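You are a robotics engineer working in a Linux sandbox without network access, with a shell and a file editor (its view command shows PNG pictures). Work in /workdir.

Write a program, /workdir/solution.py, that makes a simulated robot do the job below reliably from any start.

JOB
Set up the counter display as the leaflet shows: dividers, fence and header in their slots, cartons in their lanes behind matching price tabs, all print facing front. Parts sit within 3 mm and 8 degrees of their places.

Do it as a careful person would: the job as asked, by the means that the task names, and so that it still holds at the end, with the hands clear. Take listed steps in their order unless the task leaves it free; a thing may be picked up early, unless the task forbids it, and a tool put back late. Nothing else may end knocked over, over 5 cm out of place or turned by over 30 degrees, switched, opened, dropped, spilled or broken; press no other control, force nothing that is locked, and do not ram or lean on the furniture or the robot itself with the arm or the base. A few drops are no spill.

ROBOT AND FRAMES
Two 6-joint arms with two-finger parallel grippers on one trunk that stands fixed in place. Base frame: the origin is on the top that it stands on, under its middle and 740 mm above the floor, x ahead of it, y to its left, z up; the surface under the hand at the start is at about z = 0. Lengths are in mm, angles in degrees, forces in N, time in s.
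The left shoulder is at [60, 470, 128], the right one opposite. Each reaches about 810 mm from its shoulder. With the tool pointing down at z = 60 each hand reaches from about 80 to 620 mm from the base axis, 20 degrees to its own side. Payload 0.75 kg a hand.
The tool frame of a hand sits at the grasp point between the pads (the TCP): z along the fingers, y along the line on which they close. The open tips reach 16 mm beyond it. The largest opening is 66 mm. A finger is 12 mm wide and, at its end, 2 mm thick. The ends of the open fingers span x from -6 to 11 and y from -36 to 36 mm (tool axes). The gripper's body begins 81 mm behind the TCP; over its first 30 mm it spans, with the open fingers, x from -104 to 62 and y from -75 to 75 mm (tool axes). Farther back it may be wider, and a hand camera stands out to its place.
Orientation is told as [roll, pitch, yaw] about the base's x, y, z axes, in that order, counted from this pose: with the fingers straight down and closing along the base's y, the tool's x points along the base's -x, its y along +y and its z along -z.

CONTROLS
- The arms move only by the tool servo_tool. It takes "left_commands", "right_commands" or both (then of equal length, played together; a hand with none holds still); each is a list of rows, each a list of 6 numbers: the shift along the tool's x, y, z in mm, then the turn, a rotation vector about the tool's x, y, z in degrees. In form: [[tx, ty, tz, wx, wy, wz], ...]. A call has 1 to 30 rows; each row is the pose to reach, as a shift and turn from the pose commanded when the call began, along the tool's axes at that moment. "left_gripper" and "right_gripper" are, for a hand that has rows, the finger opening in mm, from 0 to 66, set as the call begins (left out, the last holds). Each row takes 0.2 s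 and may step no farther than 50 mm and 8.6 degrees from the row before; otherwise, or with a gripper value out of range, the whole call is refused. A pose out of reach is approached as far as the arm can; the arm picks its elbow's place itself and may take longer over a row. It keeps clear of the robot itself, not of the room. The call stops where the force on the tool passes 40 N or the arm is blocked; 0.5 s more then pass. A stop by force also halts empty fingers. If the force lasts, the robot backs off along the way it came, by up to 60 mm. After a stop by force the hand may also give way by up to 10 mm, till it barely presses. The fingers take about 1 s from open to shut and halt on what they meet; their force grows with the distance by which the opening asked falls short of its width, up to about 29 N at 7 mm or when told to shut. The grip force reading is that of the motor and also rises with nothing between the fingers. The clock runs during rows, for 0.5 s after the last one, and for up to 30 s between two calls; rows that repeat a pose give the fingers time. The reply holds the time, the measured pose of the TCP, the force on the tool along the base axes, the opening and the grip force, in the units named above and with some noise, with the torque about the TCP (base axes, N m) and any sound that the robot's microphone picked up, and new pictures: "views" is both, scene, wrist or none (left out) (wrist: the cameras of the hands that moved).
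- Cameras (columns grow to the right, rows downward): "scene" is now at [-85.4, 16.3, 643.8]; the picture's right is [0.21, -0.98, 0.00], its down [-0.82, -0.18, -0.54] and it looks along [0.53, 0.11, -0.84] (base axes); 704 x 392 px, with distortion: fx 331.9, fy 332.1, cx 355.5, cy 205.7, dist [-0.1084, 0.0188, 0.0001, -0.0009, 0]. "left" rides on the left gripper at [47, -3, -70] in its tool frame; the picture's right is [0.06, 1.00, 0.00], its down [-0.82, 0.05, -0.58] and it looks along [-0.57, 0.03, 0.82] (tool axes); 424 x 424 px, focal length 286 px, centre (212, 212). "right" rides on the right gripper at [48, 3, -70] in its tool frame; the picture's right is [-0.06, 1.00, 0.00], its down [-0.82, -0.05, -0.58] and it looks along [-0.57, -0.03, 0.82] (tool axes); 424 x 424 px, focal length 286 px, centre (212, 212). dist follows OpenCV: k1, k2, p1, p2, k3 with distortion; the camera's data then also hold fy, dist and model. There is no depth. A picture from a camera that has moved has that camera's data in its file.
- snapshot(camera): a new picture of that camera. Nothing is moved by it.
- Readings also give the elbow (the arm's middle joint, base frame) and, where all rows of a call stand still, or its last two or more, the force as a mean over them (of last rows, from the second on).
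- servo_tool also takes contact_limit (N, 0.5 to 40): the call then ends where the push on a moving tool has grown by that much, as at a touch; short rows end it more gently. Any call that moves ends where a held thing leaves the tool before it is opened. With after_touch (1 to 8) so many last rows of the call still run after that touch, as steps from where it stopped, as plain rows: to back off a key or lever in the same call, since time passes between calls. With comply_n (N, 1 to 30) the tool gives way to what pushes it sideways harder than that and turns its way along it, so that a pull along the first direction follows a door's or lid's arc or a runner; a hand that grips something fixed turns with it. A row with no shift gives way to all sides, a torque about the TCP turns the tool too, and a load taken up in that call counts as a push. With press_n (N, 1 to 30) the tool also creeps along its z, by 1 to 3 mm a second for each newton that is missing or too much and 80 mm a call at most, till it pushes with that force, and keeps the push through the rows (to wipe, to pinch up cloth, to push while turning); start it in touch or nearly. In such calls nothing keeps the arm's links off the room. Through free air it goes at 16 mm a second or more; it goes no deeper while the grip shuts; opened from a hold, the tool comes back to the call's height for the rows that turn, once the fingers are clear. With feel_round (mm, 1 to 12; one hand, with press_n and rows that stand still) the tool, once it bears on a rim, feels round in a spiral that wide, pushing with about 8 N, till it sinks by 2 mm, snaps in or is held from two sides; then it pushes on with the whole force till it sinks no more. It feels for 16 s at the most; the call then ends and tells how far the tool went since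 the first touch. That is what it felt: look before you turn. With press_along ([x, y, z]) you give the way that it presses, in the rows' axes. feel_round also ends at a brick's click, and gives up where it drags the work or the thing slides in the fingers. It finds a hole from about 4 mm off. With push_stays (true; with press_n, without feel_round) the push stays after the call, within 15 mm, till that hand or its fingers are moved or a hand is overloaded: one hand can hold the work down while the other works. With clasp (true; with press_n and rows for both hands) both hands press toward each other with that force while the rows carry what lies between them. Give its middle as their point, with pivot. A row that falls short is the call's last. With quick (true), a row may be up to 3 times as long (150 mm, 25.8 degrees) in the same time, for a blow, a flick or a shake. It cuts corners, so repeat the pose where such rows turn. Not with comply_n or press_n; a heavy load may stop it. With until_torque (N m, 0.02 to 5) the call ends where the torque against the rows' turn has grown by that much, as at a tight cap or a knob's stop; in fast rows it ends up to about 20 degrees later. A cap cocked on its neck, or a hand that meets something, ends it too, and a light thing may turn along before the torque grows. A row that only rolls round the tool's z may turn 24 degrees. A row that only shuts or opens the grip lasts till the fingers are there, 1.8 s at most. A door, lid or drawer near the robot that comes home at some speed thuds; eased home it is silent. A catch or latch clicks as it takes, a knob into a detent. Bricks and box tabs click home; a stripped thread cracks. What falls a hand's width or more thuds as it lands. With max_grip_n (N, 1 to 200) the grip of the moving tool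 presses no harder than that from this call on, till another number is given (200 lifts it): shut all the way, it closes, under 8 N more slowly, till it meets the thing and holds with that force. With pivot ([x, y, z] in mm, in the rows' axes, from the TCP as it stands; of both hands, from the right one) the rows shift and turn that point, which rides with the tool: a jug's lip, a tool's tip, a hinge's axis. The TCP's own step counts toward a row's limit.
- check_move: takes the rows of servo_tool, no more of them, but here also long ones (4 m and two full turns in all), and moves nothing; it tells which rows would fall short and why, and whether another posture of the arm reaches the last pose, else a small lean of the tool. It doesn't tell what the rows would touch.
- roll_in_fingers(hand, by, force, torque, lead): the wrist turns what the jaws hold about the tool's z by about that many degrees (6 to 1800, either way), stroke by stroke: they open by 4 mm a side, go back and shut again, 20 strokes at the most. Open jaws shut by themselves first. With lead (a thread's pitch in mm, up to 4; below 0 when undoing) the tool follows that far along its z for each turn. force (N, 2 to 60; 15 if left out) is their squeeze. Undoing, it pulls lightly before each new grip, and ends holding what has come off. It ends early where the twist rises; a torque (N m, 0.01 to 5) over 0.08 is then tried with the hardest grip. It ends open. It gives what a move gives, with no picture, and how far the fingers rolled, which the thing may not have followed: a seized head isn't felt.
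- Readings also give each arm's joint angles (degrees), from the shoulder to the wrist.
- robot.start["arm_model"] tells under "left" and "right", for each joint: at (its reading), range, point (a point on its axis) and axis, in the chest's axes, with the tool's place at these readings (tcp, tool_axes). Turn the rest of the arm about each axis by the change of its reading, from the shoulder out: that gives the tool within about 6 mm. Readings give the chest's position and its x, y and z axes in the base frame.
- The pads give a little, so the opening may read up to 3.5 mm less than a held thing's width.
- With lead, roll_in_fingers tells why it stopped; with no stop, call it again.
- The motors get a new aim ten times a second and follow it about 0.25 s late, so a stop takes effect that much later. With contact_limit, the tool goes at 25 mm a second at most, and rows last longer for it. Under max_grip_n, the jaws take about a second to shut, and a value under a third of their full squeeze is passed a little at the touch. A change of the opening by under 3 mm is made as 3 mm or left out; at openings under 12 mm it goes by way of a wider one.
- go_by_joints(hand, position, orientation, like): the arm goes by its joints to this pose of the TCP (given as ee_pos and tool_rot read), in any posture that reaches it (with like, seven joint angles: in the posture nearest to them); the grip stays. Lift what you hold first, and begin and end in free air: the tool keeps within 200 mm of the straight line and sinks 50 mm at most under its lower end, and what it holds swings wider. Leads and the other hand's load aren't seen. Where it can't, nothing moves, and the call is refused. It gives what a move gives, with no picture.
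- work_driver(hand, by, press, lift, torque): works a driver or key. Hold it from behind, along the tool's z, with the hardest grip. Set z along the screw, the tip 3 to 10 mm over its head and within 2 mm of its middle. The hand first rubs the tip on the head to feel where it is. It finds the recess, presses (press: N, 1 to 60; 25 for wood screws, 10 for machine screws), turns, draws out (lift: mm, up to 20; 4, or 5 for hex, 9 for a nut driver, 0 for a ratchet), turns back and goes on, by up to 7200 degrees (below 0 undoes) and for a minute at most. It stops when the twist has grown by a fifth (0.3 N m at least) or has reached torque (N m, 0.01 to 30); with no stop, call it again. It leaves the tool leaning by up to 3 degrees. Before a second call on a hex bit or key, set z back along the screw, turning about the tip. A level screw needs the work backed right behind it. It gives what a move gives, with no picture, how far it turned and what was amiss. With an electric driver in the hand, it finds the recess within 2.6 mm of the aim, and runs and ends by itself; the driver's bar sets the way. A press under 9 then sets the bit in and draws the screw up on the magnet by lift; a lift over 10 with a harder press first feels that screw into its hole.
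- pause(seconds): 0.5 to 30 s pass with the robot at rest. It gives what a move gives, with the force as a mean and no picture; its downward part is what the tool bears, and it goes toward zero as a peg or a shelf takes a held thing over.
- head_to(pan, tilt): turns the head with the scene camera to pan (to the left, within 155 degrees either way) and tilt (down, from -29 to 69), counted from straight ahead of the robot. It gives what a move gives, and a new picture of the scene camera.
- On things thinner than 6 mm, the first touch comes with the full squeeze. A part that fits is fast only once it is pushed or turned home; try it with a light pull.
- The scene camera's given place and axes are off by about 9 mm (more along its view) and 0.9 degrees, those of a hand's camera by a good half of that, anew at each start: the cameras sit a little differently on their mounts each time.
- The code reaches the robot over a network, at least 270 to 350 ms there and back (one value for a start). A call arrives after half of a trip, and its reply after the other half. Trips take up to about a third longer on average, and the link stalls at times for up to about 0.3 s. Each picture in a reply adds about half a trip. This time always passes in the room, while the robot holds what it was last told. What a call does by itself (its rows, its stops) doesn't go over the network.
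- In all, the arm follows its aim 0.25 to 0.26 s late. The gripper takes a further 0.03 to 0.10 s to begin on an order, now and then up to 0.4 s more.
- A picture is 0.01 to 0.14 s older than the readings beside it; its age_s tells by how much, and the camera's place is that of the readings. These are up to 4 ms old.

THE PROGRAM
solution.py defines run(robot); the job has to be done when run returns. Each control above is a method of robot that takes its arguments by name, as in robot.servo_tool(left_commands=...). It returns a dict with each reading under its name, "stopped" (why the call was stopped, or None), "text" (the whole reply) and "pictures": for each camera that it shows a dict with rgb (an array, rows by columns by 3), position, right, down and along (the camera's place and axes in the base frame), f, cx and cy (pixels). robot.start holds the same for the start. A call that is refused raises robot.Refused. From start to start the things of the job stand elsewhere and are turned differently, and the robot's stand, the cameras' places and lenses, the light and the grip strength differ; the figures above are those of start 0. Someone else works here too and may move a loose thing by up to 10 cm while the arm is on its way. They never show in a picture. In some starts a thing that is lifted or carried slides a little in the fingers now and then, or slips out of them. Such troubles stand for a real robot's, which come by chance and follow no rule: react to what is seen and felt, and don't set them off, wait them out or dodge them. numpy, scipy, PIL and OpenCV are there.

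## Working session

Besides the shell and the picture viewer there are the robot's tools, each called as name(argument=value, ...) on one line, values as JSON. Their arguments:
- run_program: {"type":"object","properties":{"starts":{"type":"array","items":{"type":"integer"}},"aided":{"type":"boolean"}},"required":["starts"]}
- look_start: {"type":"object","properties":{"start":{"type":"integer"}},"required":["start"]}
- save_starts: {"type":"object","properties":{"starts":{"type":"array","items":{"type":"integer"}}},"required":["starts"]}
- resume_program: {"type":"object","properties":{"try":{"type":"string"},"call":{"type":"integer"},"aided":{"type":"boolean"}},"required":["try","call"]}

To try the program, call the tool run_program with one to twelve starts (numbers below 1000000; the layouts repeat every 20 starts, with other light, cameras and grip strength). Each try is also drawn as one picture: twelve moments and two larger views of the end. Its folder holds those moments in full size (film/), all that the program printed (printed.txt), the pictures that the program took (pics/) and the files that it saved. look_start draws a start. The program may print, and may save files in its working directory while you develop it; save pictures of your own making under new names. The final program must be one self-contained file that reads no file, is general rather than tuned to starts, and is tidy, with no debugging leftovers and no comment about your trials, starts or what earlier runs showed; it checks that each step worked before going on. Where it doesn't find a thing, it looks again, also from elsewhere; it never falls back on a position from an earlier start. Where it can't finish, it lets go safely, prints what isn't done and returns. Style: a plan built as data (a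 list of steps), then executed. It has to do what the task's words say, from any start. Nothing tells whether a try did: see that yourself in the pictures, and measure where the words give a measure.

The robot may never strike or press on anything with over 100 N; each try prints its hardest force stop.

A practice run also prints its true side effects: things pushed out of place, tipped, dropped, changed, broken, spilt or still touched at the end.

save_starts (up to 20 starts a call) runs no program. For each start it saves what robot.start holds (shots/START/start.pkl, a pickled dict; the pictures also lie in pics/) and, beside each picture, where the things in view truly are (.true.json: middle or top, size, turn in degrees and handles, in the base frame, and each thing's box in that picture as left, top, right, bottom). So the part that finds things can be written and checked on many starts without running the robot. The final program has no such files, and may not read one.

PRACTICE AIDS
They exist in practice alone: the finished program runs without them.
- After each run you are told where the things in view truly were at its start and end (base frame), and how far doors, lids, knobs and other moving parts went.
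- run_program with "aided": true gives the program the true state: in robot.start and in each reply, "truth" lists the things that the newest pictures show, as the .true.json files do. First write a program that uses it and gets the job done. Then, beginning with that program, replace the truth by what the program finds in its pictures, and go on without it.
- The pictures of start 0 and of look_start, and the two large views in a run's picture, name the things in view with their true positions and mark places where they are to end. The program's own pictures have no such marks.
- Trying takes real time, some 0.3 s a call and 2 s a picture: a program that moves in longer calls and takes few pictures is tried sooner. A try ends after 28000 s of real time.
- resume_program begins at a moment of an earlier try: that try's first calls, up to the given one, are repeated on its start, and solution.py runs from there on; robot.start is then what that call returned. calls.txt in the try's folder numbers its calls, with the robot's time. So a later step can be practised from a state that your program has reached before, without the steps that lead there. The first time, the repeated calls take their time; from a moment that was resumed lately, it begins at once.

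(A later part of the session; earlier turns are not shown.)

```bash
cd /workdir; cat src/b_shapes.py src/c_vision.py
```

```text
# -------------------------------------------------------------------------------------------------------- shapes

COLOURS = {  # of faces that look up, where white is 200
    'table': (148, 141, 133), 'mat': (62, 72, 91), 'wood': (170, 138, 98), 'white': (200, 200, 200),
    'grey': (95, 98, 104), 'black': (48, 48, 48), 'red': (195, 72, 68), 'yellow': (235, 195, 52),
    'green': (55, 115, 78), 'orange': (228, 130, 70), 'purple': (122, 92, 163), 'teal': (60, 138, 143),
}
MAT, FLOOR = 12.0, 17.6  # heights of the mat on the board and of the tray's floor


class Body:
    """Boxes (x0, x1, y0, y1, z0, z1, colour) at a pose."""

    def __init__(self, boxes, pose):
        self.pose = pose
        spans = np.array([box[:6] for box in boxes], float).reshape(-1, 3, 2)
        self.low, self.high = spans.min(2), spans.max(2)
        self.colours = np.array([COLOURS[box[6]] for box in boxes], float)

    @cached_property
    def rims(self):
        """Points along the boxes' edges: place, step along, the two faces' normals, box, way to a corner, length."""
        rows = []
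        for box, (low, high) in enumerate(zip(self.low, self.high)):
            for a, su, sv in itertools.product(range(3), (-1, 1), (-1, 1)):
                u, v, length = (a + 1) % 3, (a + 2) % 3, high[a] - low[a]
                n = int(np.clip(length, 1, 300))
                along = (np.arange(n) + 0.5) * length / n
                row = np.zeros((n, 15))
                row[:, [u, v]] = (high if su > 0 else low)[u], (high if sv > 0 else low)[v]
                row[:, [3 + a, 6 + u, 9 + v, 12, 14]] = length / n, su, sv, box, length
                row[:, a], row[:, 13] = low[a] + along, np.minimum(along, along[::-1])
                rows.append(row)
        return np.vstack(rows)

    @cached_property
    def shell(self):
        """Points all over the boxes' faces, closer on small boxes."""
        points = []
        for low, high in zip(self.low, self.high):
            counts = np.ceil((high - low) / np.clip(np.median(high - low) / 3, 5, 16)).astype(int) + 1
            cells = np.indices(counts).reshape(3, -1).T / (counts - 1)
            points.append(low + cells[((cells == 0) | (cells == 1)).any(1)] * (high - low))
        return np.vstack(points)

    def distance(self, points, limit):
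        """How near the points come, up to a limit."""
        points = apply(inv(self.pose), points)
        near = ((points > self.low.min(0) - limit) & (points < self.high.max(0) + limit)).all(1)
        if not near.any():
            return limit
        beyond = np.maximum(self.low - points[near, None], points[near, None] - self.high)
        return min(limit, (norm(beyond.clip(0), axis=2) + beyond.max(2).clip(None, 0)).min())

    def cast(self, origin, rays):
        """For each ray: the depth at which it meets the body, the box, and the z of that face's normal."""
        origin, rays = apply(inv(self.pose), origin), rays @ self.pose[:3, :3]
        slopes = (1 / np.where(np.abs(rays) < 1e-9, 1e-9, rays)).astype(np.float32).T[:, :, None]
        a, b = (slopes * (side - origin).astype(np.float32).T[:, None] for side in (self.low, self.high))
        enter = np.minimum(a, b)
        depth = enter.max(0)
        depth[(depth > np.maximum(a, b).min(0)) | (depth < 0)] = np.inf
        ray, box = np.arange(len(rays)), depth.argmin(1)
        axis = enter[:, ray, box].argmax(0)
        return depth[ray, box], box, -np.sign(rays[ray, axis]) * self.pose[2, axis]


class Part(Body):
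    """One of the things to be placed."""

    def __init__(self, kind, pose):
        x, y, z = self.half = np.array(kind.size) / 2
        band = 36 if kind is HEADER else 0
        boxes = [(-x, x, -y, y, -z, z - band, kind.colour)]
        if band:
            boxes += [(-x, 0, -y, y, z - band, z, 'green'), (0, x, -y, y, z - band, z, kind.colour)]
        super().__init__(boxes, pose)
        self.kind = kind
        self.thin = x < 3
        self.corners = self.half * list(itertools.product((-1, 1), repeat=3))
        self.rack = None
        self.faced = kind in (DIVIDER, FENCE)  # whether it is known which side is the front

    def height(self):
        """From its lowest corner up to its middle."""
        return np.abs(self.pose[2, :3]) @ self.half


def tray_boxes():
    boxes = [(-112.3, 91.9, -107.9, 107.9, MAT - FLOOR, 0, 'white')]
    slots = (np.arange(12) - 5.5) * 15
    for side in (-1, 1):
        boxes.append((side * 72.3, side * 75.2, -92, 92, 0, COMB, 'grey'))
        boxes += [(side * 61.25, side * 72.3, a, b, 0, COMB, 'grey')
                  for a, b in zip([-92, *slots + 1.87], [*slots - 1.87, 92])]
    posts = [(-81.25, 0, 98.8, FENCE_POST), (82.3, 0, 98.8, HEADER_POST)]
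    posts += [(-103.3, y, 19.65, CLIP) for y in (-52.5, 0, 52.5)]
    for (x, y, end, height), side in itertools.product(posts, (-1, 1)):
        boxes.append((x - 4.7, x + 4.7, y + side * end, y + side * (end + 3.7), 0, height, 'grey'))
        boxes += [(x + jaw * 2, x + jaw * 4.7, y + side * (end - 5.85), y + side * end, 0, height, 'grey')
                  for jaw in (-1, 1)]
    return boxes


def rack_boxes(part):
    """The wooden blocks between which a thin part stands at first, in its own frame."""
    end, foot = part.half[1] - 2, -part.half[2]
    return [(jaw * 2, jaw * 7.5, side * max(end - 24, 0), side * end, foot, foot + 10, 'wood')
            for jaw in (-1, 1) for side in (-1, 1)]


def hand_boxes(gap):
    """A hand in its tool frame."""
    finger = [(-4, 10, 3, 6, 16), (-10, 12, 7, -8, 6), (-18, 14, 14, -30, -8), (-30, 22, 28, -81, -30)]
    boxes = [(x0, x1, side * gap / 2, side * (gap / 2 + thick), z0, z1, 'black')
             for x0, x1, thick, z0, z1 in finger for side in (-1, 1)]
    return boxes + [(-45, 62, -75, 75, -111, -81, 'black'), (-130, 30, -30, 30, -150, -90, 'black'),
                    (-45, 45, -45, 45, -235, -150, 'black'), (30, 64, -20, 20, -81, -60, 'black')]


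# In the tray's frame: the board, the table, and the room kept free for the leaflet that leans behind the board.
BOARD = (-144.4, 173.2, -388.7, 386.4)
BOARD_BOXES = [(*BOARD, MAT - FLOOR - 1, MAT - FLOOR, 'mat'), (*BOARD, -FLOOR, MAT - FLOOR - 1, 'wood')]
TABLE_BOXES = [(-900, 900, -1200, 1200, -60, -FLOOR, 'table')]
LEAFLET_BOXES = [(BOARD[1] + 20 + 0.55 * z, 600, -260, 340, z - FLOOR, z + 50 - FLOOR, 'table')
                 for z in range(0, 300, 50)]


# -------------------------------------------------------------------------------------------------------- seeing

# Samples along edges as a camera should see them: their places in the room and in the picture, the direction
# across the edge, and the change of the colour's logarithm in that direction (a unit vector, and its size).
Edges = namedtuple('Edges', 'points pixels across change contrast')
DARK = 14  # added to a brightness before its logarithm is taken
Fit = namedtuple('Fit', 'share count information')  # share of the samples that met an edge, and how many did


class View:
    """A picture and the pose of its camera (x right, y down, z along the view)."""

    def __init__(self, picture, pose):
        self.pose = pose
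        self.focal = np.array([picture['f'], picture.get('fy', picture['f'])])
        self.centre = np.array([picture['cx'], picture['cy']]) - 0.5
        rgb = np.asarray(picture['rgb'])
        self.free = np.zeros(rgb.shape[:2], np.uint8)  # pixels that show the room
        self.free[3:-3, 3:-3] = 1
        if 'dist' in picture:
            lens = np.array([[self.focal[0], 0, self.centre[0]], [0, self.focal[1], self.centre[1]], [0, 0, 1]])
            rgb = cv2.undistort(rgb, lens, np.array(picture['dist'], float))
        self.image = cv2.GaussianBlur(rgb.astype(np.float32), (0, 0), 0.6)

    def project(self, points):
        local = apply(inv(self.pose), points)
        return local[..., :2] / np.maximum(local[..., 2:], 1e-3) * self.focal + self.centre, local[..., 2]

    def rays(self, pixels):
        return np.c_[(pixels - self.centre) / self.focal, np.ones(len(pixels))] @ self.pose[:3, :3].T

    def at_height(self, pixel, z):
        ray = self.rays(np.array([pixel], float))[0]
        return self.pose[:3, 3] + ray * (z - self.pose[2, 3]) / min(ray[2], -1e-3)

    def read(self, image, pixels):
        """An image's values at the nearest pixels."""
        columns = (pixels[..., 0] + 0.5).clip(0, image.shape[1] - 1).astype(int)
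        return image[(pixels[..., 1] + 0.5).clip(0, image.shape[0] - 1).astype(int), columns]

    def cast(self, bodies, pixels):
        """What should show at these pixels: depth, body, box, colour, and how far the face looks up."""
        rays, n = self.rays(pixels), len(pixels)
        depth, owner, boxes, facing = np.full(n, np.inf), np.full(n, -1), np.zeros(n, int), np.ones(n)
        colour = np.tile(np.array(COLOURS['table'], float), (n, 1))
        for index, body in enumerate(bodies):
            far, box, normal = body.cast(self.pose[:3, 3], rays)
            hit = far < depth
            depth[hit], owner[hit], boxes[hit], facing[hit] = far[hit], index, box[hit], normal[hit].clip(0)
            colour[hit] = body.colours[box[hit]]
        return depth, owner, boxes, colour, facing

    def edges(self, bodies, wanted, spacing=5.0):
        """The edges of the wanted bodies that should be seen among all the bodies."""
        rows = []
        for body in wanted:
            rims = body.rims
            toward = apply(inv(body.pose), self.pose[:3, 3]) - rims[:, :3]
            rims = rims[((rims[:, 6:9] * toward).sum(1) > 0) | ((rims[:, 9:12] * toward).sum(1) > 0)]
            points = apply(body.pose, rims[:, :3])
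            pixels, depth = self.project(points)
            along = self.project(points + rims[:, 3:6] @ body.pose[:3, :3].T)[0] - pixels
            length = norm(along, axis=1) + 1e-9
            keep = (depth > 15) & (self.read(self.free, pixels) > 0)
            keep &= rims[:, 13] * length > 1.2 * norm(rims[:, 3:6], axis=1)
            dense = np.where(rims[:, 14] < 0.3 * rims[:, 14].max(initial=0), 2, 1)  # short edges count double
            keep &= np.diff(np.floor(np.cumsum(length * keep * dense) / spacing), prepend=0) > 0
            rows.append(np.c_[points, pixels, along[:, 1] / length, -along[:, 0] / length, depth,
                              np.full(len(rims), bodies.index(body)), rims[:, 12]][keep])
        rows = np.vstack(rows)
        n, pixels, across = len(rows), rows[:, 3:5], rows[:, 5:7]
        seen = self.cast(bodies, np.vstack([pixels, pixels - 1.3 * across, pixels + 1.3 * across]))
        depth, owner, box, colour, facing = (values.reshape(3, n, *values.shape[1:]) for values in seen)
        own = (owner == rows[:, 8]) & (box == rows[:, 9])
        shade = np.where(colour[..., 2] > 180, 0.75, 0.56)  # of a side face against a top face
        before, after = np.log(colour * (shade + (1 - shade) * facing)[..., None] + DARK)[1:]
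        size = norm(after - before, axis=1)
        # Between faces of one colour, only the rim of a top face can be relied on.
        sure = (colour[1] != colour[2]).any(1) | np.where(facing[1] > facing[2], own[1], own[2])
        keep = (depth[0] > rows[:, 7] - 0.4) & (own[1] | own[2]) & sure & (size > 0.3)
        return Edges(rows[keep, :3], pixels[keep], across[keep], (after - before)[keep] / size[keep, None], size[keep])

    def steps(self, edges, reach):
        """For each sample, the four likeliest colour steps within reach across it: offsets and merits."""
        if not len(edges.points):
            return np.zeros((0, 4)), np.zeros((0, 4))
        offsets = np.arange(-reach - 2, reach + 2.1, 0.5)
        line = edges.pixels[:, None] + offsets[:, None] * edges.across[:, None]
        along = edges.across[:, None, ::-1] * [1.2, -1.2]
        profile = sum(cv2.remap(self.image, (line + k * along).astype(np.float32), None, cv2.INTER_CUBIC,
                                borderMode=cv2.BORDER_REPLICATE) for k in (-1, 0, 1)).clip(0) / 3
        rise = ((profile[:, 2:] - profile[:, :-2]) * edges.change[:, None]).sum(2)
        a, b, c = rise[:, 1:-3], rise[:, 2:-2], rise[:, 3:-1]
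        peak = (b > a) & (b >= c) & (b > 2.5) & (self.read(self.free, line[:, 3:-3]) > 0)
        where = offsets[3:-3] + 0.25 * (a - c) / np.minimum(a - 2 * b + c, -1e-6)
        jump = np.log((profile[:, 6:] + DARK) / (profile[:, :-6] + DARK))
        size = (jump * edges.change[:, None]).sum(2)
        likeness = size / (norm(jump, axis=2) + 1e-6)
        merit = peak * (1.8 * size / edges.contrast[:, None]).clip(0, 1) * likeness.clip(0, 1) ** 2
        best = np.argsort(-merit, axis=1)[:, :4]
        return np.take_along_axis(where * peak, best, 1), np.take_along_axis(merit, best, 1)

    def slopes(self, edges, frame):
        """Pixels by which each sample moves across its edge, per mm and degree of the edges in a frame's axes."""
        local, across = apply(inv(self.pose), edges.points), edges.across * self.focal
        pull = np.c_[across, -(across * local[:, :2]).sum(1) / local[:, 2]] / local[:, 2:]
        pull = pull @ self.pose[:3, :3].T @ frame[:3, :3]
        return np.c_[pull, np.radians(np.cross(apply(inv(frame), edges.points), pull))]

    def scores(self, edges, moves, blur):
        """How well the edges suit the picture after each of many moves."""
        soft = cv2.GaussianBlur(np.log(self.image + DARK), (0, 0), blur)
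        gradient = np.dstack([np.gradient(soft, axis=1), np.gradient(soft, axis=0)]) * self.free[..., None] * 3.4 * blur
        weights = np.c_[edges.change * edges.across[:, :1], edges.change * edges.across[:, 1:]]
        weights = (weights / edges.contrast[:, None]).astype(np.float32)
        cameras = (inv(self.pose) @ moves)[:, :3].astype(np.float32)
        total = np.zeros(len(moves))
        for i in range(0, len(weights), 1 + len(weights) // 250):
            local = cameras @ np.append(edges.points[i], 1).astype(np.float32)
            pixels = local[:, :2] / np.maximum(local[:, 2:], 1) * self.focal + self.centre
            total += (self.read(gradient, pixels) @ weights[i]).clip(-0.3, 1)
        return total


def align(views, edges_in, move, frame, sigma, reaches=(8, 4, 2, 2), done=np.eye(4)):
    """Brings edges onto the pictures. move(D) moves them by D; sigma is how far off they may be, in frame's axes."""
    prior = np.diag(1 / np.array(sigma, float) ** 2)
    for reach in reaches:
        edges = [edges_in(view) for view in views]
        slopes = np.vstack([view.slopes(e, frame) for view, e in zip(views, edges)])
        where, merit = map(np.vstack, zip(*[view.steps(e, reach) for view, e in zip(views, edges)]))
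        so_far, step = six(inv(frame) @ done @ frame), np.zeros(6)
        for width in np.geomspace(0.6 * reach, max(0.6, 0.2 * reach), 6):
            votes = merit * np.exp(-0.5 * ((where - (slopes @ step)[:, None]) / width) ** 2)
            total = votes.sum(1)
            weight = total / (total + 0.15) * merit.max(1) / max(width, 1) ** 2
            information = (slopes.T * weight) @ slopes
            pull = slopes.T @ (weight * (votes * where).sum(1) / (total + 1e-9))
            step = np.linalg.solve(information + prior, pull - prior @ so_far)
        change = frame @ motion(step) @ inv(frame)
        move(change)
        done = change @ done
    count = int((total > 0.25).sum())
    return Fit(count / max(len(total), 1), count, information)


def search(views, edges_in, frame, ranges, blur=2.2):
    """The move, out of a grid in frame's axes, after which the edges suit the pictures best."""
    moves = frame @ motion(grid(*ranges)) @ inv(frame)
    return moves[sum(view.scores(edges_in(view), moves, blur) for view in views).argmax()]


def fit_camera(view, bodies, wanted, frame, sigma, ranges=None):
    """Corrects a view's pose by the wanted bodies; with ranges, after a search in the camera's own axes."""
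    def edges_in(seen):
        return seen.edges(bodies, wanted)

    def move(change):
        view.pose = inv(change) @ view.pose

    jump = search([view], edges_in, view.pose, ranges) if ranges else np.eye(4)
    move(jump)
    return align([view], edges_in, move, frame, sigma, (10, 5, 3, 2) if ranges else (5, 3, 2), jump)


def fit_body(body, views, bodies, frame, sigma, ranges=None):
    """Corrects a body's pose by its edges in the views; with ranges, after a search in frame's axes."""
    def edges_in(view):
        return view.edges(bodies, [body], 3.5)

    def move(change):
        body.pose = change @ body.pose

    jump = search(views, edges_in, frame, ranges) if ranges else np.eye(4)
    move(jump)
    return align(views, edges_in, move, frame, sigma, (6, 4, 2, 2), jump)


def camera_pose(picture):
    """A picture's camera pose as the robot tells it."""
    T = shift(*picture['position'])
    T[:3, :3] = Rotation.from_matrix(np.array([picture['right'], picture['down'], picture['along']]).T).as_matrix()
    return T
```

```bash
cd /workdir; cat src/d_find.py src/e_arm.py
```

```text
# Hue, its tolerance, and the least saturation, in the plane of log(red / green) and log(blue / green).
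HUES = {'red': (-5, 20, 0.4), 'orange': (-45, 20, 0.38), 'yellow': (-83, 14, 0.4), 'green': (-142, 22, 0.2),
        'teal': (178, 15, 0.2), 'purple': (58, 26, 0.17)}


def colour_masks(view, white):
    """For each colour the pixels that show it, given how white looks to this camera."""
    image = view.image * 212 / white + 8
    chroma = np.log(image[..., 0] / image[..., 1]) + 1j * np.log(image[..., 2] / image[..., 1])
    masks = {name: (np.abs(np.angle(chroma * np.exp(-1j * np.radians(hue)), deg=True)) < spread)
             & (np.abs(chroma) > least) for name, (hue, spread, least) in HUES.items()}
    masks['white'] = (np.abs(chroma) < 0.17) & (image[..., 1] > 118)
    masks['black'] = (np.abs(chroma) < 0.17) & (image[..., 1] < 75)
    return {name: mask & (view.free > 0) for name, mask in masks.items()}


def outline(view, points, grow=0):
    """The pixels within the hull of some points."""
    mask = np.zeros(view.free.shape, np.uint8)
    pixels, depth = view.project(points)
    if (depth > 5).any():
        hull = cv2.convexHull((pixels[depth > 5].clip(-3000, 3000) * 16).astype(np.int32))
        cv2.fillConvexPoly(mask, hull, 1, shift=4)
    return cv2.dilate(mask, np.ones((2 * grow + 1, 2 * grow + 1), np.uint8)) > 0


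def hide(view, bodies, grow):
    """Takes what lies behind some bodies out of a view's free pixels."""
    for body in bodies:
        for low, high in zip(body.low, body.high):
            corners = low + np.indices((3, 3, 3)).reshape(3, -1).T / 2 * (high - low)
            view.free[outline(view, apply(body.pose, corners), grow)] = 0


def absence(view, masks, bodies, part):
    """The share of a part's pixels that show the bare mat or table instead."""
    inside = cv2.erode(outline(view, apply(part.pose, part.corners)).astype(np.uint8), np.ones((5, 5), np.uint8))
    pixels = np.argwhere(inside)[:, ::-1].astype(float)
    pixels = pixels[::1 + len(pixels) // 400]
    pixels = pixels[view.read(view.free, pixels) > 0]
    if len(pixels) < 25:
        return 0
    pixels = pixels[view.cast(bodies, pixels)[1] == bodies.index(part)]
    own = ndimage.binary_fill_holes(ndimage.binary_closing(masks[part.kind.colour], iterations=2))
    return view.read(~own & ~np.any([masks[name] for name in (*HUES, 'black')], 0), pixels).sum() / max(len(pixels), 25)


def silhouette_match(view, evidence, box, corners):
    """Slides the outline of the corners about a box of the evidence; gives the best score and the outline's shift."""
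    pixels = view.project(corners)[0]
    margin = 2 + int(3 * view.focal[0] / view.project(corners.mean(0))[1])
    origin = np.floor(pixels.min(0)).astype(int) - margin
    size = np.ceil(pixels.max(0)).astype(int) + margin - origin + 1
    if size.max() > 900:
        return -1, (0, 0)
    inside = np.zeros(size[::-1], np.uint8)
    cv2.fillConvexPoly(inside, cv2.convexHull(((pixels - origin) * 16).astype(np.int32)), 255, cv2.LINE_AA, 4)
    inside = inside.astype(np.float32) / 255
    ring = cv2.dilate(inside, np.ones((2 * margin + 1, 2 * margin + 1), np.uint8)) - inside
    slack = np.maximum(np.array(box[2:]) - size, 0) // 2 + size // 4 + 3
    corner = origin - slack
    patch = cv2.warpAffine(evidence, np.float32([[1, 0, -corner[0]], [0, 1, -corner[1]]]), tuple(size + 2 * slack))
    score = cv2.matchTemplate(patch, inside, cv2.TM_CCORR) - cv2.matchTemplate(patch.clip(0), ring, cv2.TM_CCORR)
    _, best, _, at = cv2.minMaxLoc(score)
    return best / inside.sum(), np.array(at) - slack


def find_parts(view, masks, kind, known, ground, postures):
    """Parts of a kind that a view shows and the known parts don't explain, with their scores, the best first.

    ground(point) is the height of what lies under a point, or None outside the work area; postures are the turns
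    in which the part may rest.
    """
    own = masks[kind.colour] | (masks['green'] & (kind is HEADER))
    if kind is not DIVIDER:
        own = ndimage.binary_fill_holes(ndimage.binary_closing(own, iterations=2))
    evidence = np.where(own, 1, -1).astype(np.float32)
    evidence[~own & (np.any([masks[name] for name in (*HUES, 'black')], 0) | (view.free == 0))] = 0
    for body in known:
        evidence[outline(view, apply(body.pose, body.shell), 2)] = 0
    probe, found = Part(kind, np.eye(4)), []
    yaws = np.arange(-90, 90, 3 if max(kind.size) > 100 else 10)
    while len(found) < 8:
        count, _, boxes, middles = cv2.connectedComponentsWithStats((evidence > 0).astype(np.uint8))
        best = (0.3, None)
        for box, middle in zip(boxes[1:], middles[1:]):
            scale = view.focal[0] / view.project(view.at_height(middle, MAT))[1]
            if not 0.02 < box[4] / scale ** 2 / np.prod(sorted(kind.size)[1:]) < 12:
                continue
            for posture, yaw in itertools.product(postures, yaws):
                probe.pose = turn('z', yaw) @ posture
                under = ground(view.at_height(middle, MAT + probe.height()))
                if under is None:
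                    continue
                z = under + probe.height()
                centre = view.at_height(box[:2] + box[2:4] / 2, z)
                corners = apply(probe.pose, probe.corners) + centre
                if probe.thin and posture[2, 2] > 0.9:  # its foot is hidden in a rack
                    corners[:, 2] = corners[:, 2].clip(under + 7)
                score, slid = silhouette_match(view, evidence, box[:4], corners)
                if score > best[0]:
                    best = score, shift(*view.at_height(box[:2] + box[2:4] / 2 + slid, z)) @ probe.pose
        if best[1] is None:
            break
        found.append((best[0], Part(kind, best[1])))
        evidence[outline(view, apply(best[1], probe.corners), 3)] = 0
    return found


def print_side(view, masks, bodies, part):
    """1 if the view shows the part's print where its pose has it, -1 if the part is the other way round, else 0."""
    x, y, z = part.half
    side = np.sign(apply(inv(part.pose), view.pose[:3, 3])[0])
    mark, depths = ('green', (6, 30)) if part.kind is HEADER else ('white', (7, 17)) if part.thin else ('green', (3, 12))
    points = [(side * x, across, z - depth) for across in np.linspace(-0.8, 0.8, 25) * y
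              for depth in np.linspace(*depths, 8)]
    pixels = view.project(apply(part.pose, np.array(points)))[0]
    pixels = pixels[(view.read(view.free, pixels) > 0) & (view.cast(bodies, pixels)[1] == bodies.index(part))]
    if len(pixels) < 50:
        return 0
    marked, plain = (view.read(masks[name], pixels).mean() for name in (mark, part.kind.colour))
    return -side if marked > 0.12 else side if marked < 0.03 and plain > 0.7 else 0


def finger_corners(gap, side):
    """Four corners of a finger's outline as its own camera sees it, in the tool frame."""
    corners = np.array([(-16.4, 4.0, -25), (-1.56, -0.12, 15.6), (8.1, 0.1, 16), (11.5, 2.2, -2)])
    return (corners + (0, gap / 2, 0)) * (1, side, 1)


def hide_fingers(view, mount, gap):
    """Takes the hand's own fingers out of a view's free pixels."""
    hidden = np.zeros_like(view.free)
    for side in (-1, 1):
        a, b, c, d = view.project(apply(view.pose @ inv(mount), finger_corners(gap, side)))[0]
        inner, outer = (p + 900 * (q - p) / norm(q - p) for p, q in ((b, a), (c, d)))
        outer[1] = min(outer[1], c[1] + 80)  # the finger's root stands out beyond that line
        cv2.fillPoly(hidden, [np.array([inner, b, c, outer, (outer[0], inner[1])]).astype(np.int32)], 1)
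    view.free[cv2.dilate(hidden, np.ones((11, 11), np.uint8)) > 0] = 0


def fit_mount(pictures, gap, mount):
    """The true pose of a hand's camera in the tool frame, from the fingers' outlines in its pictures."""
    views = [View(picture, mount) for picture in pictures]
    brightest = np.max([picture['rgb'] for picture in pictures], 0)  # only the fingers are dark in all of them
    steady = View({**pictures[0], 'rgb': brightest.clip(0.4 * np.percentile(brightest, 90))}, mount)

    def edges_in(view):
        points, across = [], []
        for side in (-1, 1):
            corners = finger_corners(gap, side)
            for a, b, first, last, count in zip(corners, corners[1:], (0.35, 0.2, 0.1), (0.95, 0.8, 0.9), (30, 8, 20)):
                along = np.subtract(*view.project(np.array([b, a]))[0])
                points.append(np.linspace(a + first * (b - a), a + last * (b - a), count))
                across.append(np.tile(side * along[::-1] * [1, -1] / norm(along), (count, 1)))
        points = np.vstack(points)
        return Edges(points, view.project(points)[0], np.vstack(across), np.full((len(points), 3), 3 ** -0.5),
                     np.full(len(points), 0.8))

    def move(change):
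        for view in views:
            view.pose = inv(change) @ view.pose

    jump = search([steady], edges_in, np.eye(4), ((18, 1), (15, 1), (18, 1.5), 0, 0, 0), 1.5)
    move(jump)
    align(views, edges_in, move, shift(*mount[:3, 3]), (5, 5, 5, 0.3, 0.3, 0.3), (6, 4, 2, 2), jump)
    return views[0].pose


# ---------------------------------------------------------------------------------------------------------- arms

SHOULDERS = {'left': (60, 470, 128), 'right': (60, -470, 128)}
DOWN = turn('y', 180)  # the tool pointing down, with its camera toward the robot
JOINT_AXES = 'zyyzyz'  # waist, shoulder, elbow, forearm roll, wrist pitch, wrist roll
LOWEST, HIGHEST = np.array([-150, -85, 29, -100, 18, -168]), np.array([150, 65, 160, 100, 121, 168])
PLAY = np.array([0.16, 0.7, 0.3, 0.08, 0.08, 0.08])  # by how much a moving joint trails its command
OPEN = 66
FOREARM = [(-35, 35, -35, 35, -300, 30, 'black')]

# How far off an arm may be: joint zeros, joint gains, sag under weight, the pose of its foot and of its hand.
DOUBT = np.array([[3] * 6, [0.01] * 6, [0.01, 0.1, 0.2, 0.3, 0.2, 0.01], [20, 20, 1.5, 0.3, 0.3, 1],
                  [0.7, 0.7, 0.7, 0.3, 0.3, 0.3]])


def links(side, angles):
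    """Poses of the six joints and of the tool."""
    poses = [shift(*SHOULDERS[side])]
    for axis, angle, offset in zip(JOINT_AXES, angles, (0, 0, (60, 0, 300), (0, 0, 300), 0, 0)):
        poses.append((poses[-1] @ shift(*offset) if offset else poses[-1]) @ turn(axis, angle))
    return poses[1:] + [poses[-1] @ shift(0, 0, 200)]


def joint_angles(side, tool):
    """Angles that put the tool at a pose, or stretch the arm toward it."""
    x, y, z = apply(tool, np.array([0, 0, -200])) - SHOULDERS[side]
    upper, crank = np.hypot(60, 300), np.arctan2(60, 300)
    reach = np.clip(norm([x, y, z]), 10, upper + 299.999)
    bend = np.arccos((reach ** 2 - upper ** 2 - 300 ** 2) / (600 * upper))
    lean = np.arctan2(np.hypot(x, y), z) - np.arccos((reach ** 2 + upper ** 2 - 300 ** 2) / (2 * upper * reach))
    waist, shoulder, elbow = np.degrees([np.arctan2(y, x), lean - crank, bend + crank])
    M = inv(turn('z', waist) @ turn('y', shoulder + elbow)) @ tool
    wrist = np.arctan2(M[1, 2], M[0, 2]), np.arccos(M[2, 2].clip(-1, 1)), np.arctan2(M[2, 1], -M[2, 0])
    return np.array([waist, shoulder, elbow, *np.degrees(wrist)])


def error_terms(side, angles):
    """What each joint's zero, gain and sag are multiplied by."""
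    poses = links(side, angles)
    centres = np.array([(poses[1] + poses[2]) / 2, (poses[2] + poses[3]) / 2, poses[5] @ shift(0, 0, 80)])[:, :3, 3]
    torques = [np.cross((centres[first:] - T[:3, 3]).sum(0), (0, 0, -0.009)) @ T[:3, 'xyz'.index(axis)]
               for T, axis, first in zip(poses, JOINT_AXES, (0, 0, 1, 1, 2, 2))]
    return np.array([np.ones(6), angles - (0, 15, 80, 0, 80, 0), torques])


@lru_cache
def hand_shell(gap):
    return Body(hand_boxes(gap), np.eye(4)).shell


def clearance(points, obstacles, limit=30):
    return min(body.distance(points, limit) for body in obstacles)


class Arm:
    """One arm: its motors, a model of its errors learnt from pictures, and what it holds."""

    def __init__(self, robot, side):
        self.robot, self.side = robot, side
        self.inward = -1 if side == 'left' else 1
        self.note(robot.start)
        self.aim = self.reading  # the pose last commanded
        self.slack = np.zeros(6)  # command less reading, for joints in the middle of their play
        self.told_mount = self.mount = inv(self.reading) @ camera_pose(robot.start['pictures'][side])
        self.errors = np.zeros_like(DOUBT)
        self.patch = np.eye(4)  # what the model left over at the last sighting
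        self.sightings = []
        self.white = None  # how its camera shows white
        self.load, self.grip = None, None  # the part held, and the tool's pose in that part's frame
        self.forearm = Body(FOREARM, np.eye(4)).shell

    def note(self, reply):
        roll, pitch, yaw = reply[self.side + '_tool_rot']
        self.reading = shift(*reply[self.side + '_ee_pos']) @ turn('z', yaw) @ turn('y', pitch) @ turn('x', roll) @ DOWN
        self.angles = joint_angles(self.side, self.reading)
        self.gap, self.force = reply[self.side + '_finger_gap'], np.array(reply[self.side + '_ft_force'])

    # The model of its errors

    def foot(self):
        return shift(*SHOULDERS[self.side]) @ motion(self.errors[3]) @ inv(shift(*SHOULDERS[self.side]))

    def tool(self, angles=None):
        """Where the tool truly is at these motor angles, or now."""
        angles = self.angles if angles is None else angles
        angles = angles + (self.errors[:3] * error_terms(self.side, angles)).sum(0)
        return self.patch @ self.foot() @ links(self.side, angles)[-1] @ motion(self.errors[4])

    def solve(self, tool):
        """Motor angles that truly put the tool at a pose, or None if it is out of reach."""
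        angles = joint_angles(self.side, inv(self.patch @ self.foot()) @ tool @ inv(motion(self.errors[4])))
        motors = angles - (self.errors[:3] * error_terms(self.side, angles - self.errors[0])).sum(0)
        return motors if angles[2] > 20 and ((motors > LOWEST) & (motors < HIGHEST)).all() else None

    def learn(self, angles, tool, information):
        """Fits the model to all sightings of the tool; information is that of this one, in the tool's axes."""
        spread = inv(information + 1e-4 * np.eye(6)) + np.diag([0.3, 0.3, 0.3, 0.1, 0.1, 0.1]) ** 2
        self.sightings.append((angles, error_terms(self.side, angles), tool, inv(spread)))
        for _ in range(3 if len(self.sightings) < 12 else 1):
            normal, pull = np.diag(DOUBT.ravel() ** -2), -self.errors.ravel() / DOUBT.ravel() ** 2
            foot, hand = self.foot(), motion(self.errors[4])
            for motors, terms, seen, weight in self.sightings:
                poses = foot @ links(self.side, motors + (self.errors[:3] * terms).sum(0))
                back = inv(poses[-1] @ hand)
                turns = [(back @ T, 'xyz'.index(axis)) for T, axis in zip(poses, JOINT_AXES)]
                base = back @ foot @ shift(*SHOULDERS[self.side])
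                turns += [(base, axis) for axis in range(3)]
                axes, points = (np.array([T[:3, axis if k else 3] for T, axis in turns]) for k in (1, 0))
                spins = np.c_[np.radians(np.cross(points, axes)), axes].T
                slopes = np.hstack([*(spins[:, :6] * row for row in terms), np.r_[base[:3, :3], np.zeros((3, 3))],
                                    spins[:, 6:], np.eye(6)])
                miss = six(back @ seen)
                weight = weight / (1 + miss @ weight @ miss / 25) if len(self.sightings) > 12 else weight
                normal += slopes.T @ weight @ slopes
                pull += slopes.T @ weight @ miss
            self.errors += np.linalg.solve(normal, pull).reshape(DOUBT.shape)
        self.patch = motion(six(tool @ inv(self.tool(angles)) @ self.patch))

    # Its shape

    def bodies(self, angles=None):
        angles = self.angles if angles is None else angles
        return [Body(hand_boxes(self.gap), self.tool(angles)), Body(FOREARM, links(self.side, angles)[3])]

    def points(self, angles, gap, load=None, grip=None):
        """Points all over the hand, the forearm and a load."""
        tool = self.tool(angles)
        points = [apply(tool, hand_shell(round(gap))), apply(links(self.side, angles)[3], self.forearm)]
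        return np.vstack(points + ([apply(tool @ inv(grip), load.shell)] if load else []))

    def picture(self):
        picture = self.robot.snapshot(camera=self.side)['pictures'][self.side]
        self.reading = camera_pose(picture) @ inv(self.told_mount)
        self.angles = joint_angles(self.side, self.reading)
        return picture

    def view(self, picture, angles=None):
        """A picture of the hand's camera, placed where the model has that camera."""
        view = View(picture, self.tool(angles) @ self.mount)
        hide_fingers(view, self.mount, self.gap)
        return view

    def aimed(self, turned, point, distance):
        """The tool's pose, turned as given, from which its camera looks at a point."""
        return shift(*point - apply(turned @ self.mount, np.array([0, 0, distance]))) @ turned

    # Its moves

    def send(self, poses, **options):
        """Commands tool poses, as the motors read them, row by row."""
        while poses:
            rows = [six(inv(self.aim) @ pose) for pose in poses[:30]]
            rows = list(itertools.takewhile(lambda row: norm(row[3:]) < 165, rows))
            reply = self.robot.servo_tool(**{self.side + '_commands': np.array(rows).tolist()}, **options)
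            self.note(reply)
            self.aim, poses = poses[len(rows) - 1], poses[len(rows):]
            if self.load:
                self.load.pose = self.tool() @ inv(self.grip)
            if reply['stopped'] or any('out of reach' in key for key in reply):
                self.aim = self.reading
                raise Setback(f"the {self.side} arm stopped: {reply['stopped'] or 'out of reach'}")

    def commands(self, waypoints, pace, ease=False):
        """Poses that lead the joints through waypoints at about pace mm a row, ahead of them by their play."""
        poses, here = [], self.angles
        for there in waypoints:
            distance, angle = apart(links(self.side, here)[-1], links(self.side, there)[-1])
            count = max(distance / pace, angle / 7, np.abs(there - here).max() / 7) * (1.6 if ease else 1)
            shares = np.linspace(0, 1, int(count) + 2)[1:]
            shares = (1 - np.cos(np.pi * shares)) / 2 if ease else shares
            lead = self.slack + PLAY * np.clip((there - here) / 0.05, -1, 1)
            poses += [links(self.side, here + share * (there - here) + lead)[-1] for share in shares]
            here = there
        filled = [self.aim]
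        for pose in poses:
            step = six(inv(filled[-1]) @ pose)
            count = int(max(norm(step[:3]) / 46, norm(step[3:]) / 8)) + 1
            filled += [filled[-1] @ motion(step * (i + 1) / count) for i in range(count)]
        return filled[1:]

    def move(self, waypoints, pace, ease=False, free=True, **options):
        """Goes through waypoints of motor angles; a move through free air also tells about the joints' slack."""
        before = ([self.angles] + waypoints)[-2]
        self.send(self.commands(waypoints, pace, ease), **options)
        if free and norm(self.force) < 10:
            lead = joint_angles(self.side, self.aim) - self.angles - PLAY * np.sign(waypoints[-1] - before)
            self.slack += 0.5 * (lead - self.slack) * (np.abs(waypoints[-1] - before) > 0.05)

    def line(self, goal):
        """Waypoints along the straight way to a pose."""
        start = self.tool()
        step = six(inv(start) @ goal)
        count = int(norm(step[:3]) / 20) + 1
        waypoints = [self.solve(start @ motion(step * (i + 1) / count)) for i in range(count)]
        if any(angles is None for angles in waypoints):
            raise Setback(f"a place is out of the {self.side} arm's reach")
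        return waypoints

    def glide(self, goal, pace=4.0, free=True):
        """Goes slowly and straight to a pose."""
        self.move(self.line(goal), pace, free=free)

    def settle(self, goal, within, tries=4):
        """Glides to a pose and corrects till the tool is within so much of it sideways."""
        for _ in range(tries):
            self.glide(goal, 3)
            off = (self.tool() - goal)[:3, 3]
            if off[2] > 3 and self.force[2] > 10:
                raise Setback(f'the {self.side} hand met something on its way down')
            if np.hypot(*off[:2]) < within and abs(off[2]) < 1.5:
                return

    def feel(self, goal, sway):
        """Creeps to a pose while circling ever wider about the way, so that a part finds past a rim."""
        poses = self.commands(self.line(goal), 0.3)
        shares = np.linspace(0, 1, len(poses))
        radii = sway * np.minimum(1.5 * shares, 6 * (1 - shares)).clip(0, 1)
        self.send([shift(radius * np.cos(1.1 * i), radius * np.sin(1.1 * i), 0) @ pose
                   for i, (radius, pose) in enumerate(zip(radii, poses))])

    def set_gap(self, gap, force=200, rows=1):
        self.send([self.aim] * rows, **{self.side + '_gripper': gap, 'max_grip_n': force})

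    def raised(self, angles, height):
        """Motor angles with the tool straight above at a height, drawn in as far as the arm's reach needs."""
        tool = self.tool(angles)
        toward = np.r_[SHOULDERS[self.side][:2] - tool[:2, 3], 0]
        for share in np.arange(0, 0.4, 0.02):
            found = self.solve(shift(*share * toward) @ up(tool, height - tool[2, 3]))
            if found is not None:
                return found
        return angles

    def travel(self, goal, obstacles, margin=14, **options):
        """Goes to a pose by the lowest way that keeps the hand and its load clear."""
        start, end = self.angles, self.solve(goal)
        if end is None:
            raise Setback(f"a place is out of the {self.side} arm's reach")
        gap = max(self.gap, options.get(self.side + '_gripper', 0))

        def room(angles):
            return clearance(self.points(angles, gap, self.load, self.grip), obstacles, margin)

        def tightest(a, b, need):
            count = int(max(apart(self.tool(a), self.tool(b))[0] / 14, np.abs(b - a).max() / 5)) + 2
            least = 0
            for angles in np.linspace(a, b, count)[1:-1]:
                least = min(least, room(angles) - need)
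                if least < -margin:
                    break
            return least

        first, last = room(start) - 2, room(end) - 2
        top, best = max(self.tool(start)[2, 3], goal[2, 3]), (-np.inf, None)
        for rise in (None, 0, 20, 45, 75, 110, 150, 200):
            a, b = (start, end) if rise is None else (self.raised(start, top + rise), self.raised(end, top + rise))
            near = rise is None and apart(self.tool(start), goal)[0] < 80
            spare = min(tightest(a, b, min(first, last) if near else margin),
                        tightest(start, a, first), tightest(b, end, last))
            if spare > best[0]:
                best = spare, [a, b, end]
            if spare >= 0:
                break
        if best[0] < 5 - margin:
            raise Setback(f'no clear way for the {self.side} arm')
        waypoints = [b for a, b in zip([start] + best[1], best[1]) if np.abs(b - a).max() > 0.3] or [end]
        self.move(waypoints, 40, ease=True, **options)
```

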